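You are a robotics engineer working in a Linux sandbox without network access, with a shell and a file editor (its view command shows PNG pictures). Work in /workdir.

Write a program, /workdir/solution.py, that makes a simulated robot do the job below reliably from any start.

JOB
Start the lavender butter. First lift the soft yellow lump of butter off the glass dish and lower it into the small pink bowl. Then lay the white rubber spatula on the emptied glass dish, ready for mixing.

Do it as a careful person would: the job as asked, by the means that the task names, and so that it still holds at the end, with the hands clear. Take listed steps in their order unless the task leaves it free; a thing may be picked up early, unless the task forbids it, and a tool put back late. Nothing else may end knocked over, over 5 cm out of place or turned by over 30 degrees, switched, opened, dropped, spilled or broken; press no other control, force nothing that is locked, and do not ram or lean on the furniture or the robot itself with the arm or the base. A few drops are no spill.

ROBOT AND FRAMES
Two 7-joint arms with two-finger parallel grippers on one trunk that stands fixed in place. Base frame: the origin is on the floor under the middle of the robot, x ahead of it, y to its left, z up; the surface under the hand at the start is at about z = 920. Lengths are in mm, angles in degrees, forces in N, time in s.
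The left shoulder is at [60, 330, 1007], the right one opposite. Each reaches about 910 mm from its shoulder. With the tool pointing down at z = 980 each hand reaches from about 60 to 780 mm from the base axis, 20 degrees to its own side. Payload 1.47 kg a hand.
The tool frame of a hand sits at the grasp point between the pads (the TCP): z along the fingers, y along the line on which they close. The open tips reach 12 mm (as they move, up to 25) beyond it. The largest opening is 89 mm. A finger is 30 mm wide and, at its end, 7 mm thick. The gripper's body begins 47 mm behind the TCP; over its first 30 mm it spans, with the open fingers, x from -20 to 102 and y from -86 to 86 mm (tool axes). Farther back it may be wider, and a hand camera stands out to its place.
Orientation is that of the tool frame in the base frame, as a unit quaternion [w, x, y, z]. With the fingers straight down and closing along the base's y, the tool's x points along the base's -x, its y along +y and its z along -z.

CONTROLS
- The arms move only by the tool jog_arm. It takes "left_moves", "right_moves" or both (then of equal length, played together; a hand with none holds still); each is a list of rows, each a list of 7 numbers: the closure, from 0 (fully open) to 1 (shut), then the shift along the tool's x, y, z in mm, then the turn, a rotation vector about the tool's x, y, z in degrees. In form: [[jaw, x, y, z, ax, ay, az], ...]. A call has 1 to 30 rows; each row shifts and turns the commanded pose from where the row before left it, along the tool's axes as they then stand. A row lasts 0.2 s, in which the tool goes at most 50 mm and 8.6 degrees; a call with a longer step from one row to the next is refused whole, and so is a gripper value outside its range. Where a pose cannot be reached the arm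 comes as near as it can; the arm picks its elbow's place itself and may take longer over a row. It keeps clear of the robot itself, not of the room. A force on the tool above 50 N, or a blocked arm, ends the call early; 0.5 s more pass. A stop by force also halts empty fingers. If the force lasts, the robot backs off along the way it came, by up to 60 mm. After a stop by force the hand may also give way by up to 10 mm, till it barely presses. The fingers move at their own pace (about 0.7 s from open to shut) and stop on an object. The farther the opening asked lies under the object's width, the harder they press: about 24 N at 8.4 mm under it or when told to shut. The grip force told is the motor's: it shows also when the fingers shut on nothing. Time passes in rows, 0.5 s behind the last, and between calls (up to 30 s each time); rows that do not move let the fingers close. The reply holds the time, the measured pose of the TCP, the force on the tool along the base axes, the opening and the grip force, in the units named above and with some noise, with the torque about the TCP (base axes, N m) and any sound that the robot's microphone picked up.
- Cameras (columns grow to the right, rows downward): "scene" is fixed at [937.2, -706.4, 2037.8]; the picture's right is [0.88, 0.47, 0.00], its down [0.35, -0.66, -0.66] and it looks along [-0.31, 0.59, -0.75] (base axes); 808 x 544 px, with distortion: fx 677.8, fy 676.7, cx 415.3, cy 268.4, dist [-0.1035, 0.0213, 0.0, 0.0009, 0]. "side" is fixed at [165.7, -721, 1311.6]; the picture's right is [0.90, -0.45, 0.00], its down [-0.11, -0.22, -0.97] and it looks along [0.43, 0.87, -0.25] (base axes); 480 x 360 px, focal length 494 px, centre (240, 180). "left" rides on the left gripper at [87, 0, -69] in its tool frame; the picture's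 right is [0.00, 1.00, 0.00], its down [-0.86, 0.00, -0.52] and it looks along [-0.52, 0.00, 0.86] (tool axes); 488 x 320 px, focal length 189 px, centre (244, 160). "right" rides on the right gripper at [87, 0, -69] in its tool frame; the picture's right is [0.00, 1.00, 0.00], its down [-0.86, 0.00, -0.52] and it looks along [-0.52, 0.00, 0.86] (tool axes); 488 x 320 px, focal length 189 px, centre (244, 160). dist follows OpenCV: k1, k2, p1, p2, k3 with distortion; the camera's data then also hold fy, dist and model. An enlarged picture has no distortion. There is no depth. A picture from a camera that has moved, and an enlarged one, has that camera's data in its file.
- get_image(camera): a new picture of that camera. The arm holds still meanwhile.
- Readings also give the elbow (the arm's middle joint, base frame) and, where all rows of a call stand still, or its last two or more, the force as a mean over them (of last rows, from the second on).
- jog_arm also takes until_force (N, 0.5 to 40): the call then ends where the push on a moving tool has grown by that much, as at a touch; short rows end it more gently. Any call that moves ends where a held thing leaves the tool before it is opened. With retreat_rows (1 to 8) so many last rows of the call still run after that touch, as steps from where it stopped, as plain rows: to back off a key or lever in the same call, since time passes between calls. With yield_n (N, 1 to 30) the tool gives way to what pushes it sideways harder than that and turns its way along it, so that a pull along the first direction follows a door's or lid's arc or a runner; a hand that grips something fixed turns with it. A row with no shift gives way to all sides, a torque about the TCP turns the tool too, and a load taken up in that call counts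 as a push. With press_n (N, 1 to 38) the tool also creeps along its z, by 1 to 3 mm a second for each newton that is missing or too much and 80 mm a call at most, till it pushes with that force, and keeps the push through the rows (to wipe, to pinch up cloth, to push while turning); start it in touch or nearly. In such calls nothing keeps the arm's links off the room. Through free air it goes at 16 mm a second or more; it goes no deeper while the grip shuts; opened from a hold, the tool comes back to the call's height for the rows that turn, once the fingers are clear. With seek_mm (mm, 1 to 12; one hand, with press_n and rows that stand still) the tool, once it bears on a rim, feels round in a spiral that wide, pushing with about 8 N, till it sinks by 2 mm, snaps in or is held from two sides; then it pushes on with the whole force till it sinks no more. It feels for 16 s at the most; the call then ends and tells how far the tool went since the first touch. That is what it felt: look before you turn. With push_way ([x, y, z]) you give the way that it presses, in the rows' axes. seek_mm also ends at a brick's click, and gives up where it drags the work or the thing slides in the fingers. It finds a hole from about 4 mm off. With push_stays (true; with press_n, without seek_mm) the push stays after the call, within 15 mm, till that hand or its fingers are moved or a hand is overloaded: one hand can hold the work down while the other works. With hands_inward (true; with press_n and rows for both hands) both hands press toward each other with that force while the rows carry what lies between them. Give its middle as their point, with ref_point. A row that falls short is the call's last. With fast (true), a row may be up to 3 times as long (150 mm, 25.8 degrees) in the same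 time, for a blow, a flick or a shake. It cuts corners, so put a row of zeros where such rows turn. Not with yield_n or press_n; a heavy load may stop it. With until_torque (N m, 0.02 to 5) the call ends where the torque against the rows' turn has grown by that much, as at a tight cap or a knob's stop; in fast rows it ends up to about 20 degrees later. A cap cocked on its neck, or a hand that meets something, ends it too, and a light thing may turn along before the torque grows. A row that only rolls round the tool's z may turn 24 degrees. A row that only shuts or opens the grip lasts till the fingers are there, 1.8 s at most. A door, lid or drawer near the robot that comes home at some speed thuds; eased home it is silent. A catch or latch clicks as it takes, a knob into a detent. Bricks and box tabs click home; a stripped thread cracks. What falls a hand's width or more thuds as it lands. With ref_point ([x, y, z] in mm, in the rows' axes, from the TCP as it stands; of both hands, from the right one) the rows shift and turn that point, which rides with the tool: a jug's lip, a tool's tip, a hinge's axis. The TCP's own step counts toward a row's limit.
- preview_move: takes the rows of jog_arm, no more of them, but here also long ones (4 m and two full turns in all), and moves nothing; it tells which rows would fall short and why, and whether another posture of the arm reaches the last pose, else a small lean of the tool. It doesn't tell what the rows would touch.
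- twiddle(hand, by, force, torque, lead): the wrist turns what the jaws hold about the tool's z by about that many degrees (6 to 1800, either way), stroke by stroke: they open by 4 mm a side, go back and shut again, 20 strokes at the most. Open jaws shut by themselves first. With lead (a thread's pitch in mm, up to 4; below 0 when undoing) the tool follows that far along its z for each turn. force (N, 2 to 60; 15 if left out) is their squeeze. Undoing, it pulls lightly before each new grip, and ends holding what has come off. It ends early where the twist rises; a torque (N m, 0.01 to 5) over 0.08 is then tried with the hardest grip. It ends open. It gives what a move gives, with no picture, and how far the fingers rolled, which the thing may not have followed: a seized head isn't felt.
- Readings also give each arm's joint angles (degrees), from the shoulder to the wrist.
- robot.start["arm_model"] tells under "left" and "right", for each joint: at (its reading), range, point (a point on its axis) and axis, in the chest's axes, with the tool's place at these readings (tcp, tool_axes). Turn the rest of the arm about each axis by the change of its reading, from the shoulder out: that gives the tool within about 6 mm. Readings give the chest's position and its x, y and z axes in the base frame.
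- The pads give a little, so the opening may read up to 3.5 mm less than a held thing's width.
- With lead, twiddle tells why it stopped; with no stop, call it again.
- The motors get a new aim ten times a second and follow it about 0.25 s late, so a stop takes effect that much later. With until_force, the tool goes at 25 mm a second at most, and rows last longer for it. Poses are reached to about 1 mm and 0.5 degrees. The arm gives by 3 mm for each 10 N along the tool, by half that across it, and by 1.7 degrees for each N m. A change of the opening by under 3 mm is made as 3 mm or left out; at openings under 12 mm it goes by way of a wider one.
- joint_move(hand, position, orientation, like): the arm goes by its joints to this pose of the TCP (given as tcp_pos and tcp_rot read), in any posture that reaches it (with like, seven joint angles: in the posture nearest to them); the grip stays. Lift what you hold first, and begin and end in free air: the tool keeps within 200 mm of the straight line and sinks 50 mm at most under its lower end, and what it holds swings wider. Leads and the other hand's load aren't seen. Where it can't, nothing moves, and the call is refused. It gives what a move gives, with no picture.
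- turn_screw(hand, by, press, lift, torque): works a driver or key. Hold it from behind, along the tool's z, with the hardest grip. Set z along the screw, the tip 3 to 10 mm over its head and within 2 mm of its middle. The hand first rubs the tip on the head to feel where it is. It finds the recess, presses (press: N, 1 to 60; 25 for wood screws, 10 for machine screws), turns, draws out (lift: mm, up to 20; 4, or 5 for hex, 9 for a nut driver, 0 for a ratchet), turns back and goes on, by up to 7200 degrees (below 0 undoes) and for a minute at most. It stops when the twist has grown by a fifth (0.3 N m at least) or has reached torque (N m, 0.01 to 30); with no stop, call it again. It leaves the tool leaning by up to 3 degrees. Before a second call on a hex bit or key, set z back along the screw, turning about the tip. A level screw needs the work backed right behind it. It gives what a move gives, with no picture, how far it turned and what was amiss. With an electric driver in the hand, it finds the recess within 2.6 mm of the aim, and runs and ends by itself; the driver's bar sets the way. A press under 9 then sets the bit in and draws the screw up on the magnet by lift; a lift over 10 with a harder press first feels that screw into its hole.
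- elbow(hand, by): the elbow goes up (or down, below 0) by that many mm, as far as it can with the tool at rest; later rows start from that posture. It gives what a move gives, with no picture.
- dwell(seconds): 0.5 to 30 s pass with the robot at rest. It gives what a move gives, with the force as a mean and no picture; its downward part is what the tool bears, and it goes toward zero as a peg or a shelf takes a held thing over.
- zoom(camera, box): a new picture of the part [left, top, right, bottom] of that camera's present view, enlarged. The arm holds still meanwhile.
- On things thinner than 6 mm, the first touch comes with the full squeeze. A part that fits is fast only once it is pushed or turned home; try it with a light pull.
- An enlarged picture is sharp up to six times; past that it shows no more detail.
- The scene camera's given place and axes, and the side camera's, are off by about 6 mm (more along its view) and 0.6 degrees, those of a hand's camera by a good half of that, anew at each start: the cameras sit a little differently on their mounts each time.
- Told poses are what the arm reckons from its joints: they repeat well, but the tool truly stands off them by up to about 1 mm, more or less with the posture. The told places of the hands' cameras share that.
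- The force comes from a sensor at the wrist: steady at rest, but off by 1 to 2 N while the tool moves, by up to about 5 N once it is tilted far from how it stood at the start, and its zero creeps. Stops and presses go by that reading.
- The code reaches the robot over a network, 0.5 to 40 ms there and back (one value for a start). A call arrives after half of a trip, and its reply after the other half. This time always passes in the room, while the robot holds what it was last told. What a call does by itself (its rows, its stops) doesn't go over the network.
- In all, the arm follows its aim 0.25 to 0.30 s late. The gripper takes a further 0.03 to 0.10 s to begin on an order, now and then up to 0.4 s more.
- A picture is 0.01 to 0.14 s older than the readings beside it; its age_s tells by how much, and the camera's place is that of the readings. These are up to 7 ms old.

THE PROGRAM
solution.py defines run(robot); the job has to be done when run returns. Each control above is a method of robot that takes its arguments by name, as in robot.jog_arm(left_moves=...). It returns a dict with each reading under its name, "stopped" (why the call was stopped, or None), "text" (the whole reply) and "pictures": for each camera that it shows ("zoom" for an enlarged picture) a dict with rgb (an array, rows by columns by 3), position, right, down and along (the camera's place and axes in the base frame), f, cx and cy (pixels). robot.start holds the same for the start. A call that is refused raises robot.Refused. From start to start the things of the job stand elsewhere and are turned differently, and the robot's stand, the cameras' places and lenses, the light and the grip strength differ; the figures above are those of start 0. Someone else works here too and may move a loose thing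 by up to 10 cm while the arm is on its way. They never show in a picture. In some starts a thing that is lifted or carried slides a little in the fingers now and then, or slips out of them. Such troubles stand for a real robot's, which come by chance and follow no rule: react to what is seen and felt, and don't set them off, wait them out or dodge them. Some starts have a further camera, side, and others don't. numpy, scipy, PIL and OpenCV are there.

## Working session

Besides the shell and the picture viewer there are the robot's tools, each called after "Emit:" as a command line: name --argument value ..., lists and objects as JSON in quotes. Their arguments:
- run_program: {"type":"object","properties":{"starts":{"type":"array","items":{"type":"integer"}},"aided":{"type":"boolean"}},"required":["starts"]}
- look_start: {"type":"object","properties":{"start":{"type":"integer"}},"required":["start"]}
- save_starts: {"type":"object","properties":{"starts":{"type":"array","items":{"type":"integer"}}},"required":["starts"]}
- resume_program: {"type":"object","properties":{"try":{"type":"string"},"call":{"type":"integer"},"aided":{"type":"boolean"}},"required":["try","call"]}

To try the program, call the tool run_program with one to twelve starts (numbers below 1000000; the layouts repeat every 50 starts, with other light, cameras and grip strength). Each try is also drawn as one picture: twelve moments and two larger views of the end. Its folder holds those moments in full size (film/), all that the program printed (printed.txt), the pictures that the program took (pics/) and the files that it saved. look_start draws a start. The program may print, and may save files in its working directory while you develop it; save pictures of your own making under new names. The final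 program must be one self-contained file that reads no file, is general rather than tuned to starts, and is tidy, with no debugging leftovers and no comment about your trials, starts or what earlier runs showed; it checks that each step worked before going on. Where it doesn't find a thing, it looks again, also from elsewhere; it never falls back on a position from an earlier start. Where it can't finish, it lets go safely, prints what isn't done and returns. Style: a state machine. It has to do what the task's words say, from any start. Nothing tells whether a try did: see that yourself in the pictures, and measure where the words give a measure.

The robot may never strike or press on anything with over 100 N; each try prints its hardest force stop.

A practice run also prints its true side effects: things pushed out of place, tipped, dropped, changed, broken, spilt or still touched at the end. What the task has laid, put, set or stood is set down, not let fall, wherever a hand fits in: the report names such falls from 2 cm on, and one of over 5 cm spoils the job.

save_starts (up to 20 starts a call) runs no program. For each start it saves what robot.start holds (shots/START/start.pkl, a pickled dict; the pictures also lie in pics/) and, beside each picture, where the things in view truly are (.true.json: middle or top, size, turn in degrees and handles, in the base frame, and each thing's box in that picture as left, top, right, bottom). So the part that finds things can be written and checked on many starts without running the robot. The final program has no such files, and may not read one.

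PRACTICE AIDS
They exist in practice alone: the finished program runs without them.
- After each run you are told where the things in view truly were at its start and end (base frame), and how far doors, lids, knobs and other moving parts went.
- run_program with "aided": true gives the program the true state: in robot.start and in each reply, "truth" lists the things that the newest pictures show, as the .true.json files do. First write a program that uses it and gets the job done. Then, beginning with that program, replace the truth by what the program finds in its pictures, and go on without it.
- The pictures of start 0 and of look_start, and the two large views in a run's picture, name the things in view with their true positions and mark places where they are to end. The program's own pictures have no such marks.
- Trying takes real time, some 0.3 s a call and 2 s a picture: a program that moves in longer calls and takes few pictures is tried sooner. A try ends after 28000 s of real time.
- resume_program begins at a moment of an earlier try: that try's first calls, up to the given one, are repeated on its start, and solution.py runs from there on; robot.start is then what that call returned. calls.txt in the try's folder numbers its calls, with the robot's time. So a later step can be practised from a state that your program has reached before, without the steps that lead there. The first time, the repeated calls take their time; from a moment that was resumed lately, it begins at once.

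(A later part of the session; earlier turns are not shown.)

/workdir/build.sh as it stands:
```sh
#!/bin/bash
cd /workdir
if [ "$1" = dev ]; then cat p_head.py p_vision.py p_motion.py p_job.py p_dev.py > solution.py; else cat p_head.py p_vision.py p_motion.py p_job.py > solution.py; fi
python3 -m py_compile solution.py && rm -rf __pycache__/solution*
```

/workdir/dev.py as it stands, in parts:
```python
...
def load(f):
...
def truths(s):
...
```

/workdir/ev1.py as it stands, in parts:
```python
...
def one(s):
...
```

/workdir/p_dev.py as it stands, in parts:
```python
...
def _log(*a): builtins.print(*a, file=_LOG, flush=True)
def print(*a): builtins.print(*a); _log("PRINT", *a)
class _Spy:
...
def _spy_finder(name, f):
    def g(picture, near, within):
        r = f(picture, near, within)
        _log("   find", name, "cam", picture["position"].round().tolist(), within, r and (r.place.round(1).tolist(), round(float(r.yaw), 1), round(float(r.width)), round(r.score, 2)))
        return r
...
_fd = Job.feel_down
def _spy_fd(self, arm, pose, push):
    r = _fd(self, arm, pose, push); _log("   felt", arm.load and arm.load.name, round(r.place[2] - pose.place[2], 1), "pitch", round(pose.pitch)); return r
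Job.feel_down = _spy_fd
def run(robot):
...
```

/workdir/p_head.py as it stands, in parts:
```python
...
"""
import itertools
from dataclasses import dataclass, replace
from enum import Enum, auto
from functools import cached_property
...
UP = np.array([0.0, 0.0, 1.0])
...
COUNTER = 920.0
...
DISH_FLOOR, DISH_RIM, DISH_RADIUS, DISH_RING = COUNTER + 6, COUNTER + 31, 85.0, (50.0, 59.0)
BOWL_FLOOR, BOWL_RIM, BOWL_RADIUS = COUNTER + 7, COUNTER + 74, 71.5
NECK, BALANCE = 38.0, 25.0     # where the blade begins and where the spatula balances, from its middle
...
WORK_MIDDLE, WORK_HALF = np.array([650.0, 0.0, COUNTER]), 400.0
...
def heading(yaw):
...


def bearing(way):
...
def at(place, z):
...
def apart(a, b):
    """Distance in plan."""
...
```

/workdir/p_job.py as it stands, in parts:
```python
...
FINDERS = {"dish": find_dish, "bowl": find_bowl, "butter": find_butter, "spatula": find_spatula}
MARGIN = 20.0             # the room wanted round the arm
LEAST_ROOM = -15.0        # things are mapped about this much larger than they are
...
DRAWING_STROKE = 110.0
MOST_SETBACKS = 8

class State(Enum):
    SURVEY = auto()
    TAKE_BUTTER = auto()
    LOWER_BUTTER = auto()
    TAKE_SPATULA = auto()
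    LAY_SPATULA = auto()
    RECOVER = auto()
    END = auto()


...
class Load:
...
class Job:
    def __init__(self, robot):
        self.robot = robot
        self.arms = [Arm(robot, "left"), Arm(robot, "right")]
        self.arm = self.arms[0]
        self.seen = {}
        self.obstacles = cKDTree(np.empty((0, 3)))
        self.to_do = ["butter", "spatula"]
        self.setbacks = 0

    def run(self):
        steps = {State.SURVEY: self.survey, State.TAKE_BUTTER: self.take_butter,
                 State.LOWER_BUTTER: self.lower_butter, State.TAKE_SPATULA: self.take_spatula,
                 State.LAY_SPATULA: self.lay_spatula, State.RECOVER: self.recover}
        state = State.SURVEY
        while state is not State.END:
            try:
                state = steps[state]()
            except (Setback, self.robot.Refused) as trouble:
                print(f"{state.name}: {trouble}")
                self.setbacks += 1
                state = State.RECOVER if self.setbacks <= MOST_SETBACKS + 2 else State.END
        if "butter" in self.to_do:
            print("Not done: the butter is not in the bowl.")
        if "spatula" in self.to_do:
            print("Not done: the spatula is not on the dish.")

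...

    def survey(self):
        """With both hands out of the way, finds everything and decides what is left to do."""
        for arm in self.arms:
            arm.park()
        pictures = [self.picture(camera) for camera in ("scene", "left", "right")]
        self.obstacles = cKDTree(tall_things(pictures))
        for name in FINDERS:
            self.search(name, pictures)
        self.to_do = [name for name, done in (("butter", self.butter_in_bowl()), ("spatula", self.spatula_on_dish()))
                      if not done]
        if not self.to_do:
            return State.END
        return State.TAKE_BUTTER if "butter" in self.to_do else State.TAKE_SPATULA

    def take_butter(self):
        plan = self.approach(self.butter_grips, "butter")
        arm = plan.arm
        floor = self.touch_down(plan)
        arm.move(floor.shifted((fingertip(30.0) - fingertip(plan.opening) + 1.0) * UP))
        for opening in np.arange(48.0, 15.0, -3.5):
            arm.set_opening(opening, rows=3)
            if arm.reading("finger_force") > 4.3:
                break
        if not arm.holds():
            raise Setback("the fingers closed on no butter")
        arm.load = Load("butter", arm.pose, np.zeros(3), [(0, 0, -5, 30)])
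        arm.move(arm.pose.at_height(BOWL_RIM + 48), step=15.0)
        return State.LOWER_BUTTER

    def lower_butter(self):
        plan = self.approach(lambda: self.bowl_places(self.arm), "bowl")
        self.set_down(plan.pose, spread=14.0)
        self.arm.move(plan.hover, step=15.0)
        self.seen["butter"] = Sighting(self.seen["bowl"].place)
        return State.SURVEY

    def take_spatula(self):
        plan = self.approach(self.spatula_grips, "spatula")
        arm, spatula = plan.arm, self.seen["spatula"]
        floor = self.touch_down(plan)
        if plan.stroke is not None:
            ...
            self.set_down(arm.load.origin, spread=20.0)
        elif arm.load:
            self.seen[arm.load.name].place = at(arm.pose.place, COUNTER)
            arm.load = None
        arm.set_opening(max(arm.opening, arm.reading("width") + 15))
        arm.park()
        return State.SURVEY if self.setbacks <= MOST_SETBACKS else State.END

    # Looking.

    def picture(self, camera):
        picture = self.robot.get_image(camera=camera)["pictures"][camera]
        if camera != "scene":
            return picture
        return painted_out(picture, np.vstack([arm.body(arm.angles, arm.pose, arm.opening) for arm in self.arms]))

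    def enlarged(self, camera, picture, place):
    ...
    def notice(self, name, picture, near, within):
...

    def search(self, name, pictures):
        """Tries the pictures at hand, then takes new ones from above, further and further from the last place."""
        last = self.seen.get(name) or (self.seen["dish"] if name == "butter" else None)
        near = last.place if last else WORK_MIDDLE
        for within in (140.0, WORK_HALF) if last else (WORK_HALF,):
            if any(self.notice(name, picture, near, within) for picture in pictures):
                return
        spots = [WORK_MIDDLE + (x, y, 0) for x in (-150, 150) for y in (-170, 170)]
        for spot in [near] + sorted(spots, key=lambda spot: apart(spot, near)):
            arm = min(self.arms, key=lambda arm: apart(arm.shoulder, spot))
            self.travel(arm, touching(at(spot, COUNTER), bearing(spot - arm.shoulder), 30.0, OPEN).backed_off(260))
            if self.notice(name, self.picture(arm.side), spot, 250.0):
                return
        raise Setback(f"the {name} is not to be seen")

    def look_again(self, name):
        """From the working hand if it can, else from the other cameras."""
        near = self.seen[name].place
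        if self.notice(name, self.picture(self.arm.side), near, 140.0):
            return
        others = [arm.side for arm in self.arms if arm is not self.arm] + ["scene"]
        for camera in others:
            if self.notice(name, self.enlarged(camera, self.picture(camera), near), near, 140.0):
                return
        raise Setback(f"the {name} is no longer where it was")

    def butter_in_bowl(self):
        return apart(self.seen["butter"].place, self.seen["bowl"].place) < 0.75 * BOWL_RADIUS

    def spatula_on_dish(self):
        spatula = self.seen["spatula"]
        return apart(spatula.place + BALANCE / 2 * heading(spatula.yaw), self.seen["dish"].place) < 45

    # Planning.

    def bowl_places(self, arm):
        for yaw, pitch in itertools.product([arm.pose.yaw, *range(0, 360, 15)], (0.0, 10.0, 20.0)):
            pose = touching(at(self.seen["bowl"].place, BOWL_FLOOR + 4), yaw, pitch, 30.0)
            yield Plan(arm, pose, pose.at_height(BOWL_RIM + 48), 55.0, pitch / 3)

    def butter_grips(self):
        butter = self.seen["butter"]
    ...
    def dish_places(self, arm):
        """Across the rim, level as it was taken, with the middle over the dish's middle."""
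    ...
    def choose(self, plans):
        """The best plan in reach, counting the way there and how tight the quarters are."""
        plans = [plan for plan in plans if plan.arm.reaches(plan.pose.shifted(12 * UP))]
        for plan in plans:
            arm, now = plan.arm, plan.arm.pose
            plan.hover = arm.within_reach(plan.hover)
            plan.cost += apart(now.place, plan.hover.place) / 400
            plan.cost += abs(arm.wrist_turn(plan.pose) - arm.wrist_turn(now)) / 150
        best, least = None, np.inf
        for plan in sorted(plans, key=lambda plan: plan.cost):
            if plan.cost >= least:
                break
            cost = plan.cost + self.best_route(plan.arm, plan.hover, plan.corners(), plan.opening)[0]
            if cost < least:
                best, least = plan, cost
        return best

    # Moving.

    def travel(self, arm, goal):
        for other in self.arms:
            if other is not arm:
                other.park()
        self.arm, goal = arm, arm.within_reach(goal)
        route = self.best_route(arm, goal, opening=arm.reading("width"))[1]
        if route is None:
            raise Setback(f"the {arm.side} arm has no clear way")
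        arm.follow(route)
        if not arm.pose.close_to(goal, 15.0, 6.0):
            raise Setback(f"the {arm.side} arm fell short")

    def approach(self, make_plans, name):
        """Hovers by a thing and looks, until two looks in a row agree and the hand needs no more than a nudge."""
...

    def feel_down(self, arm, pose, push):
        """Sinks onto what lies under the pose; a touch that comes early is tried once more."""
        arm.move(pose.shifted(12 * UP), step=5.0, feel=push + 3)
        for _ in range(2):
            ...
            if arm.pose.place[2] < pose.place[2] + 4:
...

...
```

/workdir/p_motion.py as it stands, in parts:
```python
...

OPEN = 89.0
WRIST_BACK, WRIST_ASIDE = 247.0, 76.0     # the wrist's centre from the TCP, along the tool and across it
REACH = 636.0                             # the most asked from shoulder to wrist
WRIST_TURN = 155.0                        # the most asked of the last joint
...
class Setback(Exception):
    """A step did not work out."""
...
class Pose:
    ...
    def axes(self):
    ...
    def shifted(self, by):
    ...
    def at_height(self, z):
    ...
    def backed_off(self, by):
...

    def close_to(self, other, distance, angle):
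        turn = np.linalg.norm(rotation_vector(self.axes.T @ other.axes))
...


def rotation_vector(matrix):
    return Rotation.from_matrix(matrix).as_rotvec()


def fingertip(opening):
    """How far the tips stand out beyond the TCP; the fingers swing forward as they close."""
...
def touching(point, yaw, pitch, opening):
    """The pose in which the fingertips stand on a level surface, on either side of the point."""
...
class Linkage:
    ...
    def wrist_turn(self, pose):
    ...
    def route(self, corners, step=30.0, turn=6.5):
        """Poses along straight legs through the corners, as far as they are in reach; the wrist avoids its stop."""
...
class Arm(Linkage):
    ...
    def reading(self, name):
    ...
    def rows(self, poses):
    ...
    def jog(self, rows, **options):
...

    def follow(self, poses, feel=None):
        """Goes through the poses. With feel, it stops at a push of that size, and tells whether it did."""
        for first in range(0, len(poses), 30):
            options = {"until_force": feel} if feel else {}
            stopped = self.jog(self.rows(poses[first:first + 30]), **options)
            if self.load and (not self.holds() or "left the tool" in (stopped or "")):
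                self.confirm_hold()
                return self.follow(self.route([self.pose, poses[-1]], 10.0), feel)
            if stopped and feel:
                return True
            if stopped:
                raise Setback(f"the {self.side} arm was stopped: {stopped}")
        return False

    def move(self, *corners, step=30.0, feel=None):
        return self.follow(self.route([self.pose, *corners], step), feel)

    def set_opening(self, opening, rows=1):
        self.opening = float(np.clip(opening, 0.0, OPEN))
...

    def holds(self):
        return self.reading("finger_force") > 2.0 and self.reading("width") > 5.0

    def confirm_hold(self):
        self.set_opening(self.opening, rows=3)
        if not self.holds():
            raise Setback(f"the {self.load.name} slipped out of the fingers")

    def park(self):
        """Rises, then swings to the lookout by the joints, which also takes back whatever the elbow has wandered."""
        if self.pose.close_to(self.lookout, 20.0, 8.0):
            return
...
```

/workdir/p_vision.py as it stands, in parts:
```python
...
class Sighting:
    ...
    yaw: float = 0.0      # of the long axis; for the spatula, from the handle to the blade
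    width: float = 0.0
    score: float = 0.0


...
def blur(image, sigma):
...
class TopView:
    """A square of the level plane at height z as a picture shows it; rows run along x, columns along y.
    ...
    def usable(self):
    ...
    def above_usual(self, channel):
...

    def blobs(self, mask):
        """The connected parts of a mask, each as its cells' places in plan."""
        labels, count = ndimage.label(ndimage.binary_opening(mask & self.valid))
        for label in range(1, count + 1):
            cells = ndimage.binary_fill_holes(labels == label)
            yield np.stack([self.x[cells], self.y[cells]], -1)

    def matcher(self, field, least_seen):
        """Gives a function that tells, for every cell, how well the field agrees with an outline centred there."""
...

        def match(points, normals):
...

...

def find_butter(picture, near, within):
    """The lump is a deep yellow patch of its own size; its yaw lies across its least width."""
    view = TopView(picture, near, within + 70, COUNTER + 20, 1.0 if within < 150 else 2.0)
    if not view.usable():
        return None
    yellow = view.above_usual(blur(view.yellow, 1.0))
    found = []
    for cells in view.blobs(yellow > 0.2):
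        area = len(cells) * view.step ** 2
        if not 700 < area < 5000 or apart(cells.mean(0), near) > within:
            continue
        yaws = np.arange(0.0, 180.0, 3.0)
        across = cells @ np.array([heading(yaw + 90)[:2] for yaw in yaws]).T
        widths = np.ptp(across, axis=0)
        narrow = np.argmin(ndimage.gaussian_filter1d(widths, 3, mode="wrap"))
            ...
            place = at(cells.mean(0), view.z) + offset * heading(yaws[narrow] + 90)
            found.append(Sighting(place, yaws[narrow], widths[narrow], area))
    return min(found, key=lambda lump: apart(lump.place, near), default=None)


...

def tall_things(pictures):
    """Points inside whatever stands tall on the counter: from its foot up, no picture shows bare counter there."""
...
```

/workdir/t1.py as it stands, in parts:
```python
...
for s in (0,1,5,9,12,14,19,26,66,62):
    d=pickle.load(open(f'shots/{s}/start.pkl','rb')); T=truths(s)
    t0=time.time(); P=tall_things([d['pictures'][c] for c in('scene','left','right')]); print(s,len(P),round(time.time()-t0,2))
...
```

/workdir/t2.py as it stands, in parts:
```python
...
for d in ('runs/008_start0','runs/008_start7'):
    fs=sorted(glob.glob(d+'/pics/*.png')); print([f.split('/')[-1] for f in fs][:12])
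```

View /workdir/v/a.png

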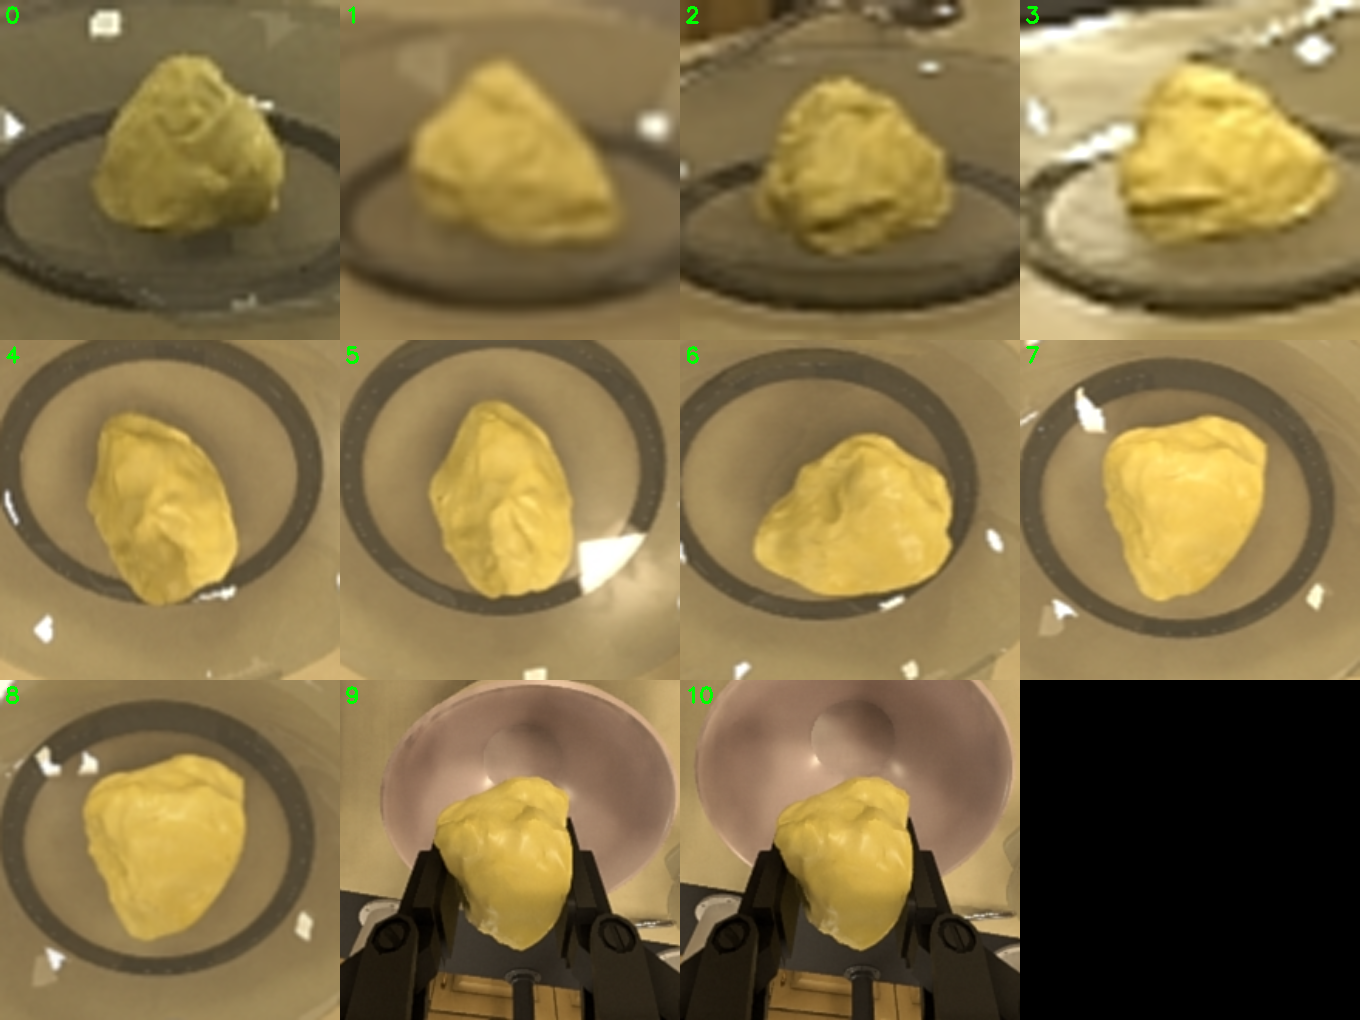

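```bash
cd /workdir && python3 - <<'E'
import glob,re
for r in sorted(glob.glob('runs/01[01]_*')):
    out=[]
    L=open(r+'/log.txt').read().split('\n')
    for l in L:
        m=re.match(r'\d+ t\S+ jog \w n(\d+) f\S* ask(\d+) \[\S+ \S+ (\S+)\] .* w (\S+) (\S+) F',l)
        if m and 25<int(m[2])<49 and (float(m[5])>0.5 or 'held' in l): out.append(f"{m[2]}:{m[4]}/{m[5]}"+('^' if float(m[3])>1000 else '')+('!' if 'held' in l else ''))
    print(r[5:],' '.join(out[:9]))
E
grep "find butter" runs/011_start14/log.txt | sed -n 4,9p; grep -i "held t" runs/011_start14/calls.txt runs/011_start15/calls.txt | cut -c1-400; sed -n 17,20p runs/011_start15/calls.txt | cut -c1-300
```

```text
010_start10 44:44.3/2.0 40:40.3/2.1 36:37.5/6.4 36:37.2/5.1^ 36:37.2/5.1^ 36:37.2/5.1^ 36:37.2/5.2^ 36:37.2/5.1 36:37.2/5.2
010_start2 44:44.8/1.9 40:40.5/2.4! 36:37.5/6.0 32:34.0/8.2 32:34.0/6.6^ 32:33.5/7.2^ 32:33.5/6.7^ 32:33.5/7.0^ 32:33.5/6.9
010_start3 44:44.4/1.7 40:38.4/5.4 36:36.8/6.1 36:36.4/2.4^ 36:36.4/2.9^ 36:36.4/2.7^ 36:36.4/2.7^ 36:36.4/2.4^ 36:36.4/2.5
010_start4 44:44.5/1.8 40:41.9/0.3! 36:36.7/2.6 32:33.7/8.8 32:33.7/7.2^ 32:33.1/7.2^ 32:33.1/7.3^ 32:33.1/8.0^ 32:33.1/7.3
010_start5 44:44.9/2.2 40:40.9/1.4! 36:37.3/6.5 36:37.0/5.3^ 36:37.0/5.5^ 36:37.0/5.5^ 36:37.0/5.8^ 36:37.0/5.7 36:37.0/5.2
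010_start6 44:44.5/1.5 40:41.0/4.3 36:37.6/6.5 36:37.2/5.1^ 36:37.2/5.4^ 36:37.2/5.8^ 36:37.2/5.5^ 36:37.2/4.9 36:37.2/5.1
010_start8 44:44.4/1.4 40:41.7/3.9 36:37.5/5.8 32:34.8/8.1 32:34.5/7.5^ 32:34.5/7.2^ 32:34.5/7.1^ 32:34.5/7.3^ 32:34.5/7.0
010_start9 44:44.4/1.5 40:40.8/3.7 36:38.0/6.3 36:37.6/4.6^ 36:37.6/5.3^ 36:37.6/4.7^ 36:37.6/4.9^ 36:37.6/4.6 36:37.6/4.3
011_start11 48:47.9/0.6 44:44.6/0.9 41:41.6/2.1 38:38.9/5.4 38:38.3/5.2^ 38:38.3/5.0^ 38:38.3/4.6^ 38:38.3/4.2^ 38:38.3/4.9
011_start13 44:44.5/1.6 41:41.6/4.0 38:37.1/0.0! 34:35.2/5.6 34:35.2/5.1^ 34:35.2/5.8^ 34:35.2/4.9^ 34:35.2/5.7^ 34:35.2/5.4
011_start14 44:44.4/1.1 41:40.8/4.2 38:37.5/0.0! 34:35.1/3.7 31:32.4/8.6 31:32.4/8.1^ 31:32.4/8.3^ 31:32.4/8.0^ 31:32.4/7.5^
011_start15 44:44.5/1.7 41:40.9/4.0 38:38.1/4.4 38:35.6/0.0^! 41:42.0/4.1 38:38.9/4.1 34:35.6/8.2 34:35.3/6.9^ 34:35.3/6.7^
011_start16 44:44.5/1.4 41:41.9/4.1 38:39.2/5.4 38:38.7/5.3^ 38:38.7/4.3^ 38:38.7/4.8^ 38:38.7/4.4^ 38:38.7/4.6 38:38.7/4.2
011_start17 44:43.6/2.4 41:42.1/3.5 38:38.5/4.3 34:36.0/7.4 34:35.6/6.4^ 34:35.6/6.3^ 34:35.6/6.4^ 34:35.6/6.4^ 34:35.6/5.9
011_start18 44:43.1/3.2 41:41.7/3.4 38:38.9/5.7 38:38.4/4.7^ 38:38.4/4.9^ 38:38.4/5.1^ 38:38.4/4.8^ 38:38.4/4.8 38:38.4/4.4
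011_start19 44:43.5/2.1 41:41.6/3.3 38:38.4/4.9 38:38.4/4.6^ 38:38.4/4.7^ 38:38.4/4.9^ 38:38.4/4.8^ 38:38.4/5.1 38:38.4/4.8
011_start20 44:45.3/1.1 41:42.8/0.1! 38:38.1/1.5 34:35.3/5.0 34:35.3/4.8^ 34:35.3/5.0^ 34:35.3/4.5^ 34:35.3/4.5^ 34:35.3/4.6
011_start21 44:44.5/0.9 41:41.6/3.9 38:38.7/5.2 38:38.4/4.5^ 38:38.4/4.8^ 38:38.4/4.5^ 38:38.4/4.3^ 38:38.4/4.7 38:38.4/4.5
   find butter cam [1240.0, 61.0, 1649.0] 140.0 None
   find butter cam [326.0, 566.0, 1316.0] 140.0 None
   find butter cam [325.0, -565.0, 1316.0] 140.0 None
   find butter cam [1240.0, 61.0, 1649.0] 400.0 ([574.5, 426.8, 940.0], 90.0, 40, 1304.0)
   find butter cam [1240.0, 61.0, 1649.0] 140.0 ([519.6, 434.5, 940.0], 81.0, 49, 1855.0)
   find butter cam [1240.0, 61.0, 1649.0] 140.0 ([520.6, 432.1, 940.0], 90.0, 28, 709.0)
17 33.9 s jog_arm
18 35.7 s jog_arm
19 36.9 s jog_arm
20 37.9 s jog_arm
```

```bash
cd /workdir && cat > solution.py <<'E'
def run(robot):
    def j(o, dz=0, n=1):
        r = robot.jog_arm(left_moves=[[1-o/89,0,0,dz,0,0,0]]*n)
        b=[t for t in r.get("truth") or [] if t["name"]=="butter lump"]
        print(o, r["left_tcp_pos"][2], r["left_width"], r["left_finger_force"], r["stopped"], b and (b[0]["centre"], b[0].get("top_z")))
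        return r
    for o in (35,32,29,26): j(o,0,3)
    for k in range(6): j(26,-15)
    for k in range(6): j(26,15)
    j(0,0,5); j(70,0,3); j(70,-20,5)
    r=robot.get_image(camera="left")
E
```

```text
(no output)
```

Emit:
resume_program --try "011_start15" --call 17 --aided true

```text
start 15: the program ran to its end; ended at 55 s after 20 calls; force stops 0; side effects: none; picture: runs/012_start15/film.png
truly, at the start (base frame, mm): butter lump middle [536.0, -26.0, 938.0]; pink bowl top [584.0, 208.0, 927.0], turned 90.0 degrees; rubber spatula middle [861.0, 62.0, 928.0], turned 119.0 degrees; glass dish middle [535.0, -24.0, 935.0], turned 76.0 degrees; teaspoon middle [425.0, 67.0, 928.0], turned -83.0 degrees; small bowl middle [584.0, 208.0, 957.0], turned 90.0 degrees; corn cob middle [528.0, 498.0, 1077.0], turned -90.0 degrees; jar cap middle [625.0, -209.0, 1032.0], turned 117.0 degrees; lavender sprig middle [523.0, -212.0, 924.0], turned -176.0 degrees
truly, at the end (base frame, mm): butter lump middle [533.0, -26.0, 943.0]; pink bowl top [584.0, 208.0, 927.0], turned 90.0 degrees; rubber spatula middle [861.0, 62.0, 928.0], turned 119.0 degrees; glass dish middle [535.0, -24.0, 935.0], turned 76.0 degrees; jar cap middle [625.0, -209.0, 1032.0], turned 117.0 degrees; teaspoon middle [425.0, 67.0, 928.0], turned -83.0 degrees; lavender jar middle [625.0, -209.0, 976.0], turned 117.0 degrees; lavender sprig middle [523.0, -212.0, 924.0], turned -176.0 degrees; small bowl middle [584.0, 208.0, 957.0], turned 90.0 degrees; dish towel middle [549.0, -304.0, 938.0], its own corners [[624.0, -267.0, 934.0], [623.0, -338.0, 927.0], [642.0, -337.0, 939.0], [654.0, -290.0, 926.0]], 20% lying open; cutting board middle [816.0, -2.0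, 922.0], turned 89.0 degrees; lavender sprig middle [733.0, -275.0, 924.0], turned -170.0 degrees; large mug middle [726.0, -360.0, 982.0], turned -54.0 degrees
35 951.9 36.1 7.2 None ([533.0, -26.0, 939.0], 970.0)
32 952.1 33.6 7.8 None ([533.0, -26.0, 940.0], 971.0)
29 952.1 31.1 10.2 None ([533.0, -26.0, 940.0], 971.0)
26 952.4 28.8 13.5 None ([533.0, -26.0, 941.0], 972.0)
26 965.7 28.3 11.5 None ([533.0, -26.0, 954.0], 985.0)
26 981.0 28.3 11.4 None ([533.0, -26.0, 969.0], 1001.0)
26 995.7 28.3 11.1 None ([533.0, -26.0, 984.0], 1016.0)
26 1011.1 28.3 11.1 None ([533.0, -26.0, 999.0], 1031.0)
26 1026.0 28.3 11.2 None ([533.0, -26.0, 1014.0], 1046.0)
26 1040.7 28.0 11.2 None ([533.0, -26.0, 1029.0], 1060.0)
26 1026.8 28.0 10.8 None ([533.0, -26.0, 1015.0], 1047.0)
26 1011.2 28.0 11.1 None ([533.0, -27.0, 1000.0], 1031.0)
26 996.6 28.0 11.6 None ([534.0, -26.0, 985.0], 1016.0)
26 981.9 28.0 10.9 None ([533.0, -26.0, 970.0], 1002.0)
26 966.4 28.0 11.4 None ([533.0, -26.0, 955.0], 986.0)
26 952.7 28.3 11.3 None ([533.0, -26.0, 941.0], 973.0)
0 953.2 23.5 22.1 None ([533.0, -26.0, 942.0], 975.0)
70 954.1 70.0 0.2 None ([533.0, -26.0, 943.0], 976.0)
70 1051.0 70.0 0.2 None ([533.0, -26.0, 943.0], 976.0)
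```

```bash
cd /workdir && export OMP_NUM_THREADS=1 OPENBLAS_NUM_THREADS=1 && ./build.sh && timeout 500 python3 - <<'E'
import solution as S, numpy as np, glob,os,pickle
from scipy import ndimage
from dev import *
G,B=[],[]
def scan(p,T,tag):
    view = S.TopView(p, S.WORK_MIDDLE, 470, 940, 2.0)
    yellow = view.above_usual(S.blur(view.yellow, 1.0)); red=view.above_usual(view.red); light=view.above_usual(view.light)
    labels,count=ndimage.label(ndimage.binary_opening((yellow>0.2)&view.valid))
    for l in range(1,count+1):
        c=labels==l; a=c.sum()*4
        if not 700<a<5000: continue
        m=(view.x[c].mean(),view.y[c].mean())
        if S.apart(m,S.WORK_MIDDLE)>400 or np.ptp(view.x[c])>105 or np.ptp(view.y[c])>105: continue
        (G if S.apart(m,T)<40 else B).append((tag,round(m[0]),round(m[1]),a,np.median(yellow[c]),np.median(red[c]),np.median(light[c])))
for s in sorted(int(x) for x in os.listdir('shots')):
    d=pickle.load(open(f'shots/{s}/start.pkl','rb')); scan(d['pictures']['scene'],truths(s)['butter lump']['centre'],s)
for r in sorted(glob.glob('runs/01[01]_*')):
    s=int(r.split('start')[1]); fs=sorted(glob.glob(r+'/pics/*.png')); sc=[i for i,f in enumerate(fs) if 'scene' in f]
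    for f in fs[sc[1]:sc[1]+3]: scan(load(f),truths(s)['butter lump']['centre'],f[8:].replace('/pics/',' '))
    for f in fs[sc[-1]:sc[-1]+3]: scan(load(f),truths(s)['small bowl']['centre'],f[8:].replace('/pics/',' '))
g=np.array([x[3:] for x in G]); print(len(G),len(B)); print('good pct',np.percentile(g,[0,2,50,98,100],axis=0).round(2)); print('ratio',np.percentile(g[:,2]/g[:,1],[0,2,50,98,100]).round(2))
b=np.array([x[3:] for x in B]); print('bad pct',np.percentile(b,[0,10,50,90,100],axis=0).round(2))
left=[x for x in B if x[5]/x[4]<0.4 and x[4]>0.27]
print(len(left)); [print(x[:4],np.round(x[4:],2)) for x in left[:25]]
E
```

```text
133 100
good pct [[ 9.68000e+02  2.50000e-01 -0.00000e+00 -3.30000e-01]
 [ 1.05328e+03  2.80000e-01  1.00000e-02 -2.60000e-01]
 [ 2.67600e+03  3.20000e-01  2.00000e-02 -6.00000e-02]
 [ 3.79728e+03  3.60000e-01  4.00000e-02  1.00000e-01]
 [ 3.90400e+03  3.80000e-01  4.00000e-02  1.30000e-01]]
ratio [-0.01  0.02  0.06  0.11  0.13]
bad pct [[ 7.2800e+02  2.0000e-01  0.0000e+00 -9.2000e-01]
 [ 8.1040e+02  2.1000e-01  2.0000e-02 -7.8000e-01]
 [ 1.3020e+03  2.6000e-01  1.6000e-01 -2.6000e-01]
 [ 2.9224e+03  7.0000e-01  2.7000e-01 -8.0000e-02]
 [ 4.6440e+03  1.0700e+00  3.3000e-01  2.0000e-02]]
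14
(3, 555, 363, np.int64(2576)) [ 0.93  0.07 -0.16]
(4, 434, 326, np.int64(1468)) [ 1.05  0.1  -0.23]
(13, 514, 336, np.int64(920)) [ 0.7   0.06 -0.17]
(26, 604, 335, np.int64(2460)) [ 1.07  0.1  -0.24]
(26, 696, 358, np.int64(2736)) [ 0.96  0.09 -0.19]
(64, 509, 351, np.int64(3384)) [ 1.02  0.09 -0.21]
('_start3 006_scene.png', 555, 363, np.int64(2572)) [ 0.93  0.08 -0.18]
('_start3 078_scene.png', 555, 363, np.int64(2572)) [ 0.94  0.07 -0.19]
('_start4 005_scene.png', 434, 326, np.int64(1468)) [ 1.05  0.1  -0.25]
('_start4 073_scene.png', 434, 326, np.int64(1468)) [ 1.06  0.1  -0.25]
('_start8 084_scene.png', 452, 166, np.int64(1736)) [ 0.31  0.03 -0.1 ]
('_start13 005_scene.png', 514, 336, np.int64(920)) [ 0.7   0.06 -0.19]
('_start13 092_scene.png', 514, 336, np.int64(916)) [ 0.7   0.07 -0.19]
('_start20 088_scene.png', 500, 192, np.int64(2024)) [ 0.3   0.03 -0.12]
```

```bash
cd /workdir && export OMP_NUM_THREADS=1 OPENBLAS_NUM_THREADS=1 && python3 - <<'E'
import re
def sub(s,a,b):
    assert s.count(a)==1,(s.count(a),a); return s.replace(a,b)
def between(s,a,b,new):
    i=s.index(a); j=s.index(b,i); return s[:i]+new+s[j:]
s=open('p_vision.py').read()
s=between(s,'    def blobs(self','    def matcher(','''    def blobs(self, mask):
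        """The connected parts of a mask, each as a mask of its own."""
        labels, count = ndimage.label(ndimage.binary_opening(mask & self.valid))
        return (ndimage.binary_fill_holes(labels == label) for label in range(1, count + 1))

''')
s=between(s,'def find_butter(','        yaws = np.arange','''def find_butter(picture, near, within):
    """The lump is a patch of its own size and its own yellow; its yaw lies across its least width."""
    view = TopView(picture, near, within + 70, COUNTER + 20, 1.0 if within < 150 else 2.0)
    if not view.usable():
        return None
    yellow, red = view.above_usual(blur(view.yellow, 1.0)), view.above_usual(view.red)
    found = []
    for blob in view.blobs(yellow > 0.2):
        cells = np.stack([view.x[blob], view.y[blob]], -1)
        if not 700 < len(cells) * view.step ** 2 < 5000 or apart(cells.mean(0), near) > within:
            continue
        if not 0.22 < np.median(yellow[blob]) < 0.6 or np.median(red[blob]) > 0.09:
            continue
''')
s=sub(s,'Sighting(place, yaws[narrow], widths[narrow], area)','Sighting(place, yaws[narrow])')
s=sub(s,'    width: float = 0.0\n','')
open('p_vision.py','w').write(s)

s=open('p_motion.py').read()
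s=between(s,'    def close_to(self','def rotation_vector','''    def gap(self, other):
        """The distance and the angle to another pose."""
        turn = np.linalg.norm(rotation_vector(self.axes.T @ other.axes))
        return np.linalg.norm(self.place - other.place), np.degrees(turn)

    def close_to(self, other, distance, angle):
        return all(np.less(self.gap(other), (distance, angle)))


''')
s=between(s,'    def follow(self','    def move(self','''    def follow(self, poses, feel=None):
        """Goes through the poses. With feel, it stops at a push of that size, and tells whether it did."""
        options = {"until_force": feel} if feel else {}
        while poses:
            leg, poses = poses[:30], poses[30:]
            stopped = self.jog(self.rows(leg), **options) or ""
            if self.load and (not self.holds() or "left the tool" in stopped):
                if not self.squeeze():
                    raise Setback(f"the {self.load.name} slipped out of the fingers")
                ahead = leg[np.argmin([sum(self.pose.gap(pose)) for pose in leg]) + 1:] + poses
                poses = ahead and self.route([self.pose, ahead[0]]) + ahead[1:]
            elif stopped and feel:
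                return True
            elif stopped:
                raise Setback(f"the {self.side} arm was stopped: {stopped}")
        return False

''')
s=between(s,'    def holds(self','    def park(','''    def holds(self):
        return self.reading("finger_force") > 3.0 and self.reading("width") > 5.0

    def squeeze(self):
        """Closes by small steps, no further than it takes to hold a soft thing, and tells whether it holds one."""
        self.set_opening(self.opening, rows=3)
        while self.reading("finger_force") < GENTLE_GRIP and self.opening > 22:
            self.set_opening(self.opening - 3.5, rows=3)
        return self.holds()

''')
s=sub(s,'OPEN = 89.0\n','OPEN = 89.0\nGENTLE_GRIP = 5.8\n')
open('p_motion.py','w').write(s)

s=open('p_job.py').read()
s=sub(s,'MOST_SETBACKS = 8','MOST_STEPS = 45')
s=sub(s,'    END = auto()','    GIVE_UP = auto()\n    END = auto()')
s=sub(s,'        self.setbacks = 0\n','        self.grips_tried = []\n')
s=between(s,'    def run(self):','        if "butter" in self.to_do:\n            print','''    def run(self):
        actions = {State.SURVEY: self.survey, State.TAKE_BUTTER: self.take_butter,
                   State.LOWER_BUTTER: self.lower_butter, State.TAKE_SPATULA: self.take_spatula,
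                   State.LAY_SPATULA: self.lay_spatula, State.RECOVER: self.recover, State.GIVE_UP: self.give_up}
        state, steps = State.SURVEY, 0
        while state is not State.END:
            steps += 1
            state = state if steps < MOST_STEPS else State.GIVE_UP
            try:
                state = actions[state]()
            except (Setback, self.robot.Refused) as trouble:
                print(f"{state.name}: {trouble}")
                state = State.END if state is State.GIVE_UP else State.RECOVER
''')
s=between(s,'    def survey(self','    # Looking.','''    def survey(self):
        """With both hands out of the way, finds everything and decides what is left to do."""
        self.park()
        pictures = [self.picture(camera) for camera in ("scene", "left", "right")]
        self.obstacles = cKDTree(tall_things(pictures))
        for name in FINDERS:
            self.search(name, pictures)
        if 0.6 < self.butter_offset() < 1.2:
            picture = self.look_down(self.seen["bowl"].place)
            for name in ("bowl", "butter"):
                self.notice(name, picture, self.seen[name].place, NEARBY)
        undone = {"butter": self.butter_offset() > 0.75, "spatula": self.spatula_offset() > 0.45}
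        self.to_do = [name for name in undone if undone[name]]
        if not self.to_do:
            self.park()
            return State.END
        return State.TAKE_BUTTER if undone["butter"] else State.TAKE_SPATULA

    def take_butter(self):
        plan = self.approach(self.butter_grips, "butter")
        if not self.land(plan, "butter"):
            return State.TAKE_BUTTER
        arm = self.make_ready_to_close(plan, 30.0)
        arm.opening = 48.0
        if not arm.squeeze():
            raise Setback("the fingers closed on no butter")
        arm.load = Load("butter", arm.pose, np.zeros(3), [(0, 0, -5, 30)])
        arm.move(arm.pose.at_height(BOWL_RIM + 48), step=12.0)
        return State.LOWER_BUTTER

    def lower_butter(self):
        plan = self.approach(lambda: self.bowl_places(self.arm), "bowl")
        if not self.land(plan, "bowl"):
            return State.LOWER_BUTTER
        self.let_go()
        self.arm.move(plan.hover, step=15.0)
        return State.SURVEY

    def take_spatula(self):
        plan = self.approach(self.spatula_grips, "spatula")
        if not self.land(plan, "spatula"):
            return State.TAKE_SPATULA
        if plan.stroke is not None:
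            self.draw_nearer(plan)
            return State.TAKE_SPATULA
        arm = self.make_ready_to_close(plan, 10.0)
        arm.set_opening(0.0)
        if not arm.holds():
            raise Setback("the fingers closed on no spatula")
        pose = arm.pose
        way = heading(pose.yaw) * np.sign(np.cos(np.radians(pose.yaw - self.seen["spatula"].yaw)))
        middle = (-touching(np.zeros(3), pose.yaw, pose.pitch, 10.0).place - plan.along * way) @ pose.axes
        balls = [(*(middle + far * way @ pose.axes), 20) for far in np.linspace(-95, 95, 7)]
        arm.load = Load("spatula", pose, middle, balls)
        arm.move(pose.shifted(48 * UP), step=12.0)
        return State.LAY_SPATULA

    def lay_spatula(self):
        plan = self.approach(lambda: self.dish_places(self.arm), "dish")
        if not self.land(plan, "dish"):
            return State.LAY_SPATULA
        self.let_go()
        return State.SURVEY

    def recover(self):
        """Sets down what is still held, where it came from if there is a way, and lifts the hand clear."""
        arm = self.arm
        if arm.load and arm.squeeze():
            with suppress(Setback):
                self.travel(arm, arm.load.origin.shifted(45 * UP))
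            with suppress(Setback):
                arm.move(arm.pose.at_height(COUNTER), step=4.0, feel=TOUCH)
        if arm.load:
            self.let_go()
        arm.set_opening(max(arm.opening, arm.reading("width") + 15))
        arm.park()
        return State.SURVEY

    def give_up(self):
        self.recover()
        return State.END

''')
s=between(s,'    def search(self','    def look_again(','''    def look_down(self, spot):
        """A picture from well above a spot, by the nearer hand."""
        arm = min(self.arms, key=lambda arm: apart(arm.shoulder, spot))
        self.travel(arm, touching(at(spot, COUNTER), bearing(spot - arm.shoulder), 30.0, OPEN).backed_off(260))
        return self.picture(arm.side)

    def search(self, name, pictures):
        """Tries the pictures at hand, then takes new ones from above, further and further from the last place."""
        last = self.seen.get(name) or (self.seen["dish"] if name == "butter" else None)
        near = last.place if last else WORK_MIDDLE
        for within in (NEARBY, WORK_HALF) if last else (WORK_HALF,):
            if any(self.notice(name, picture, near, within) for picture in pictures):
                return
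        spots = [WORK_MIDDLE + (x, y, 0) for x in (-150, 150) for y in (-170, 170)]
        for spot in [near] + sorted(spots, key=lambda spot: apart(spot, near)):
            if self.notice(name, self.look_down(spot), spot, 250.0):
                return
        raise Setback(f"the {name} is not to be seen")

''')
s=s.replace('near, 140.0)','near, NEARBY)')
s=between(s,'    def butter_in_bowl(','    # Planning.','''    def butter_offset(self):
        """From the bowl's middle, in radii."""
        return apart(self.seen["butter"].place, self.seen["bowl"].place) / BOWL_RADIUS

    def spatula_offset(self):
        """From the dish's middle, in radii."""
        spatula = self.seen["spatula"]
        return apart(spatula.place + BALANCE / 2 * heading(spatula.yaw), self.seen["dish"].place) / DISH_RADIUS

''')
s=sub(s,'''            plan.cost += abs(arm.wrist_turn(plan.pose) - arm.wrist_turn(now)) / 150
''','''            plan.cost += abs(arm.wrist_turn(plan.pose) - arm.wrist_turn(now)) / 150
            if not arm.load:
                plan.cost += 2 * sum(plan.pose.close_to(tried, 20.0, 20.0) for tried in self.grips_tried)
''')
s=sub(s,'''    # Moving.

''','''    # Moving.

    def park(self):
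        for arm in self.arms:
            arm.park()

''')
s=between(s,'    def feel_down(self','def run(robot):','''    def feel_down(self, plan):
        """Sinks onto what lies under the pose and tells how much higher than planned that is."""
        arm, pose = plan.arm, plan.pose
        if arm.load:
            arm.move(pose.at_height(arm.pose.place[2]), step=15.0)
        else:
            arm.opening = plan.opening
            arm.move(plan.hover)
        arm.move(pose.shifted(12 * UP), step=5.0, feel=TOUCH + 1.5)
        for _ in range(2):
            if not arm.move(arm.pose.at_height(pose.place[2] - 40), step=3.0, feel=TOUCH):
                raise Setback("there is nothing under the hand")
            if arm.pose.place[2] < pose.place[2] + 4:
                break
        return arm.pose.place[2] - pose.place[2]

    def land(self, plan, name):
        """Comes down to a thing. If the touch or a last look is amiss, it rises and looks; False if the thing has moved."""
        arm, aimed_at = plan.arm, self.seen[name]
        if abs(self.feel_down(plan)) < 7:
            glimpse = FINDERS[name](self.picture(arm.side), aimed_at.place, NEARBY)
            if not glimpse or apart(glimpse.place, aimed_at.place) < 22:
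                return True
        arm.move(arm.pose.at_height(max(plan.hover.place[2], arm.pose.place[2] + 10)), step=15.0)
        arm.move(plan.hover, step=15.0)
        self.look_again(name)
        if apart(self.seen[name].place, aimed_at.place) > 10:
            return False
        self.feel_down(plan)
        return True

    def make_ready_to_close(self, plan, width):
        """Rises by as much as the fingertips will swing forward in closing to that width."""
        arm = plan.arm
        self.grips_tried.append(plan.pose)
        swing = fingertip(width) - fingertip(plan.opening)
        arm.move(arm.pose.shifted((swing * np.cos(np.radians(plan.pose.pitch)) + 1.0) * UP))
        return arm

    def draw_nearer(self, plan):
        """The far finger of the open hand slides the spatula toward the robot."""
        arm = plan.arm
        arm.move(arm.pose.shifted(2.5 * UP))
        arm.move(arm.pose.shifted(plan.stroke), step=10.0)
        arm.move(arm.pose.shifted(-0.05 * plan.stroke + 40 * UP))
        self.seen["spatula"].place += 0.6 * plan.stroke

    def let_go(self):
        """Opens wider and wider while rising, as the inside of the bowl widens, so that nothing comes up again."""
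        arm, load = self.arm, self.arm.load
        arm.load = None
        self.seen[load.name].place = arm.pose.place + arm.pose.axes @ load.middle + 5 * UP
        for opening in (54.0, 70.0, 84.0) if load.name == "butter" else (max(34.0, arm.reading("width") + 15),) * 3:
            arm.set_opening(opening, rows=2)
            arm.move(arm.pose.shifted(14 * UP), step=7.0)


''')
s=sub(s,'MARGIN = 20.0 ','NEARBY = 140.0            # how far from its last place a thing is sought first\nTOUCH = 2.5\nMARGIN = 20.0 ')
open('p_job.py','w').write(s)
s=open('p_head.py').read()
s=sub(s,'import itertools\n','import itertools\nfrom contextlib import suppress\n')
open('p_head.py','w').write(s)
d=open('p_dev.py').read()
d=d.replace(', round(float(r.width))','')
d=between(d,'def _spy_fd','Job.feel_down =','''def _spy_fd(self, plan):
    r = _fd(self, plan); _log("   felt", plan.arm.load and plan.arm.load.name, round(r, 1), "pitch", round(plan.pose.pitch)); return r
''')
d=d[:d.index('def run(robot):')]+'''def run(robot):
    job = Job(_Spy(robot)); job.run(); _log("END", job.to_do)
'''
open('p_dev.py','w').write(d)
E
./build.sh dev; timeout 550 python3 ev1.py butter
```

```text
butter lump scene good 50 err med/max 11.7 27.2 scores [0. 0. 0. 0. 0.] med 0.00 bad []
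butter lump side good 21 err med/max 7.5 17.2 scores [0. 0. 0. 0. 0.] med 0.00 bad [(0, 383, 0.0), (1, -1, 0), (2, -1, 0), (3, -1, 0), (4, -1, 0), (5, -1, 0)]
butter lump left good 50 err med/max 9.5 26.5 scores [0. 0. 0. 0. 0.] med 0.00 bad []
butter lump right good 50 err med/max 7.7 15.8 scores [0. 0. 0. 0. 0.] med 0.00 bad []
7.133525609970093
```

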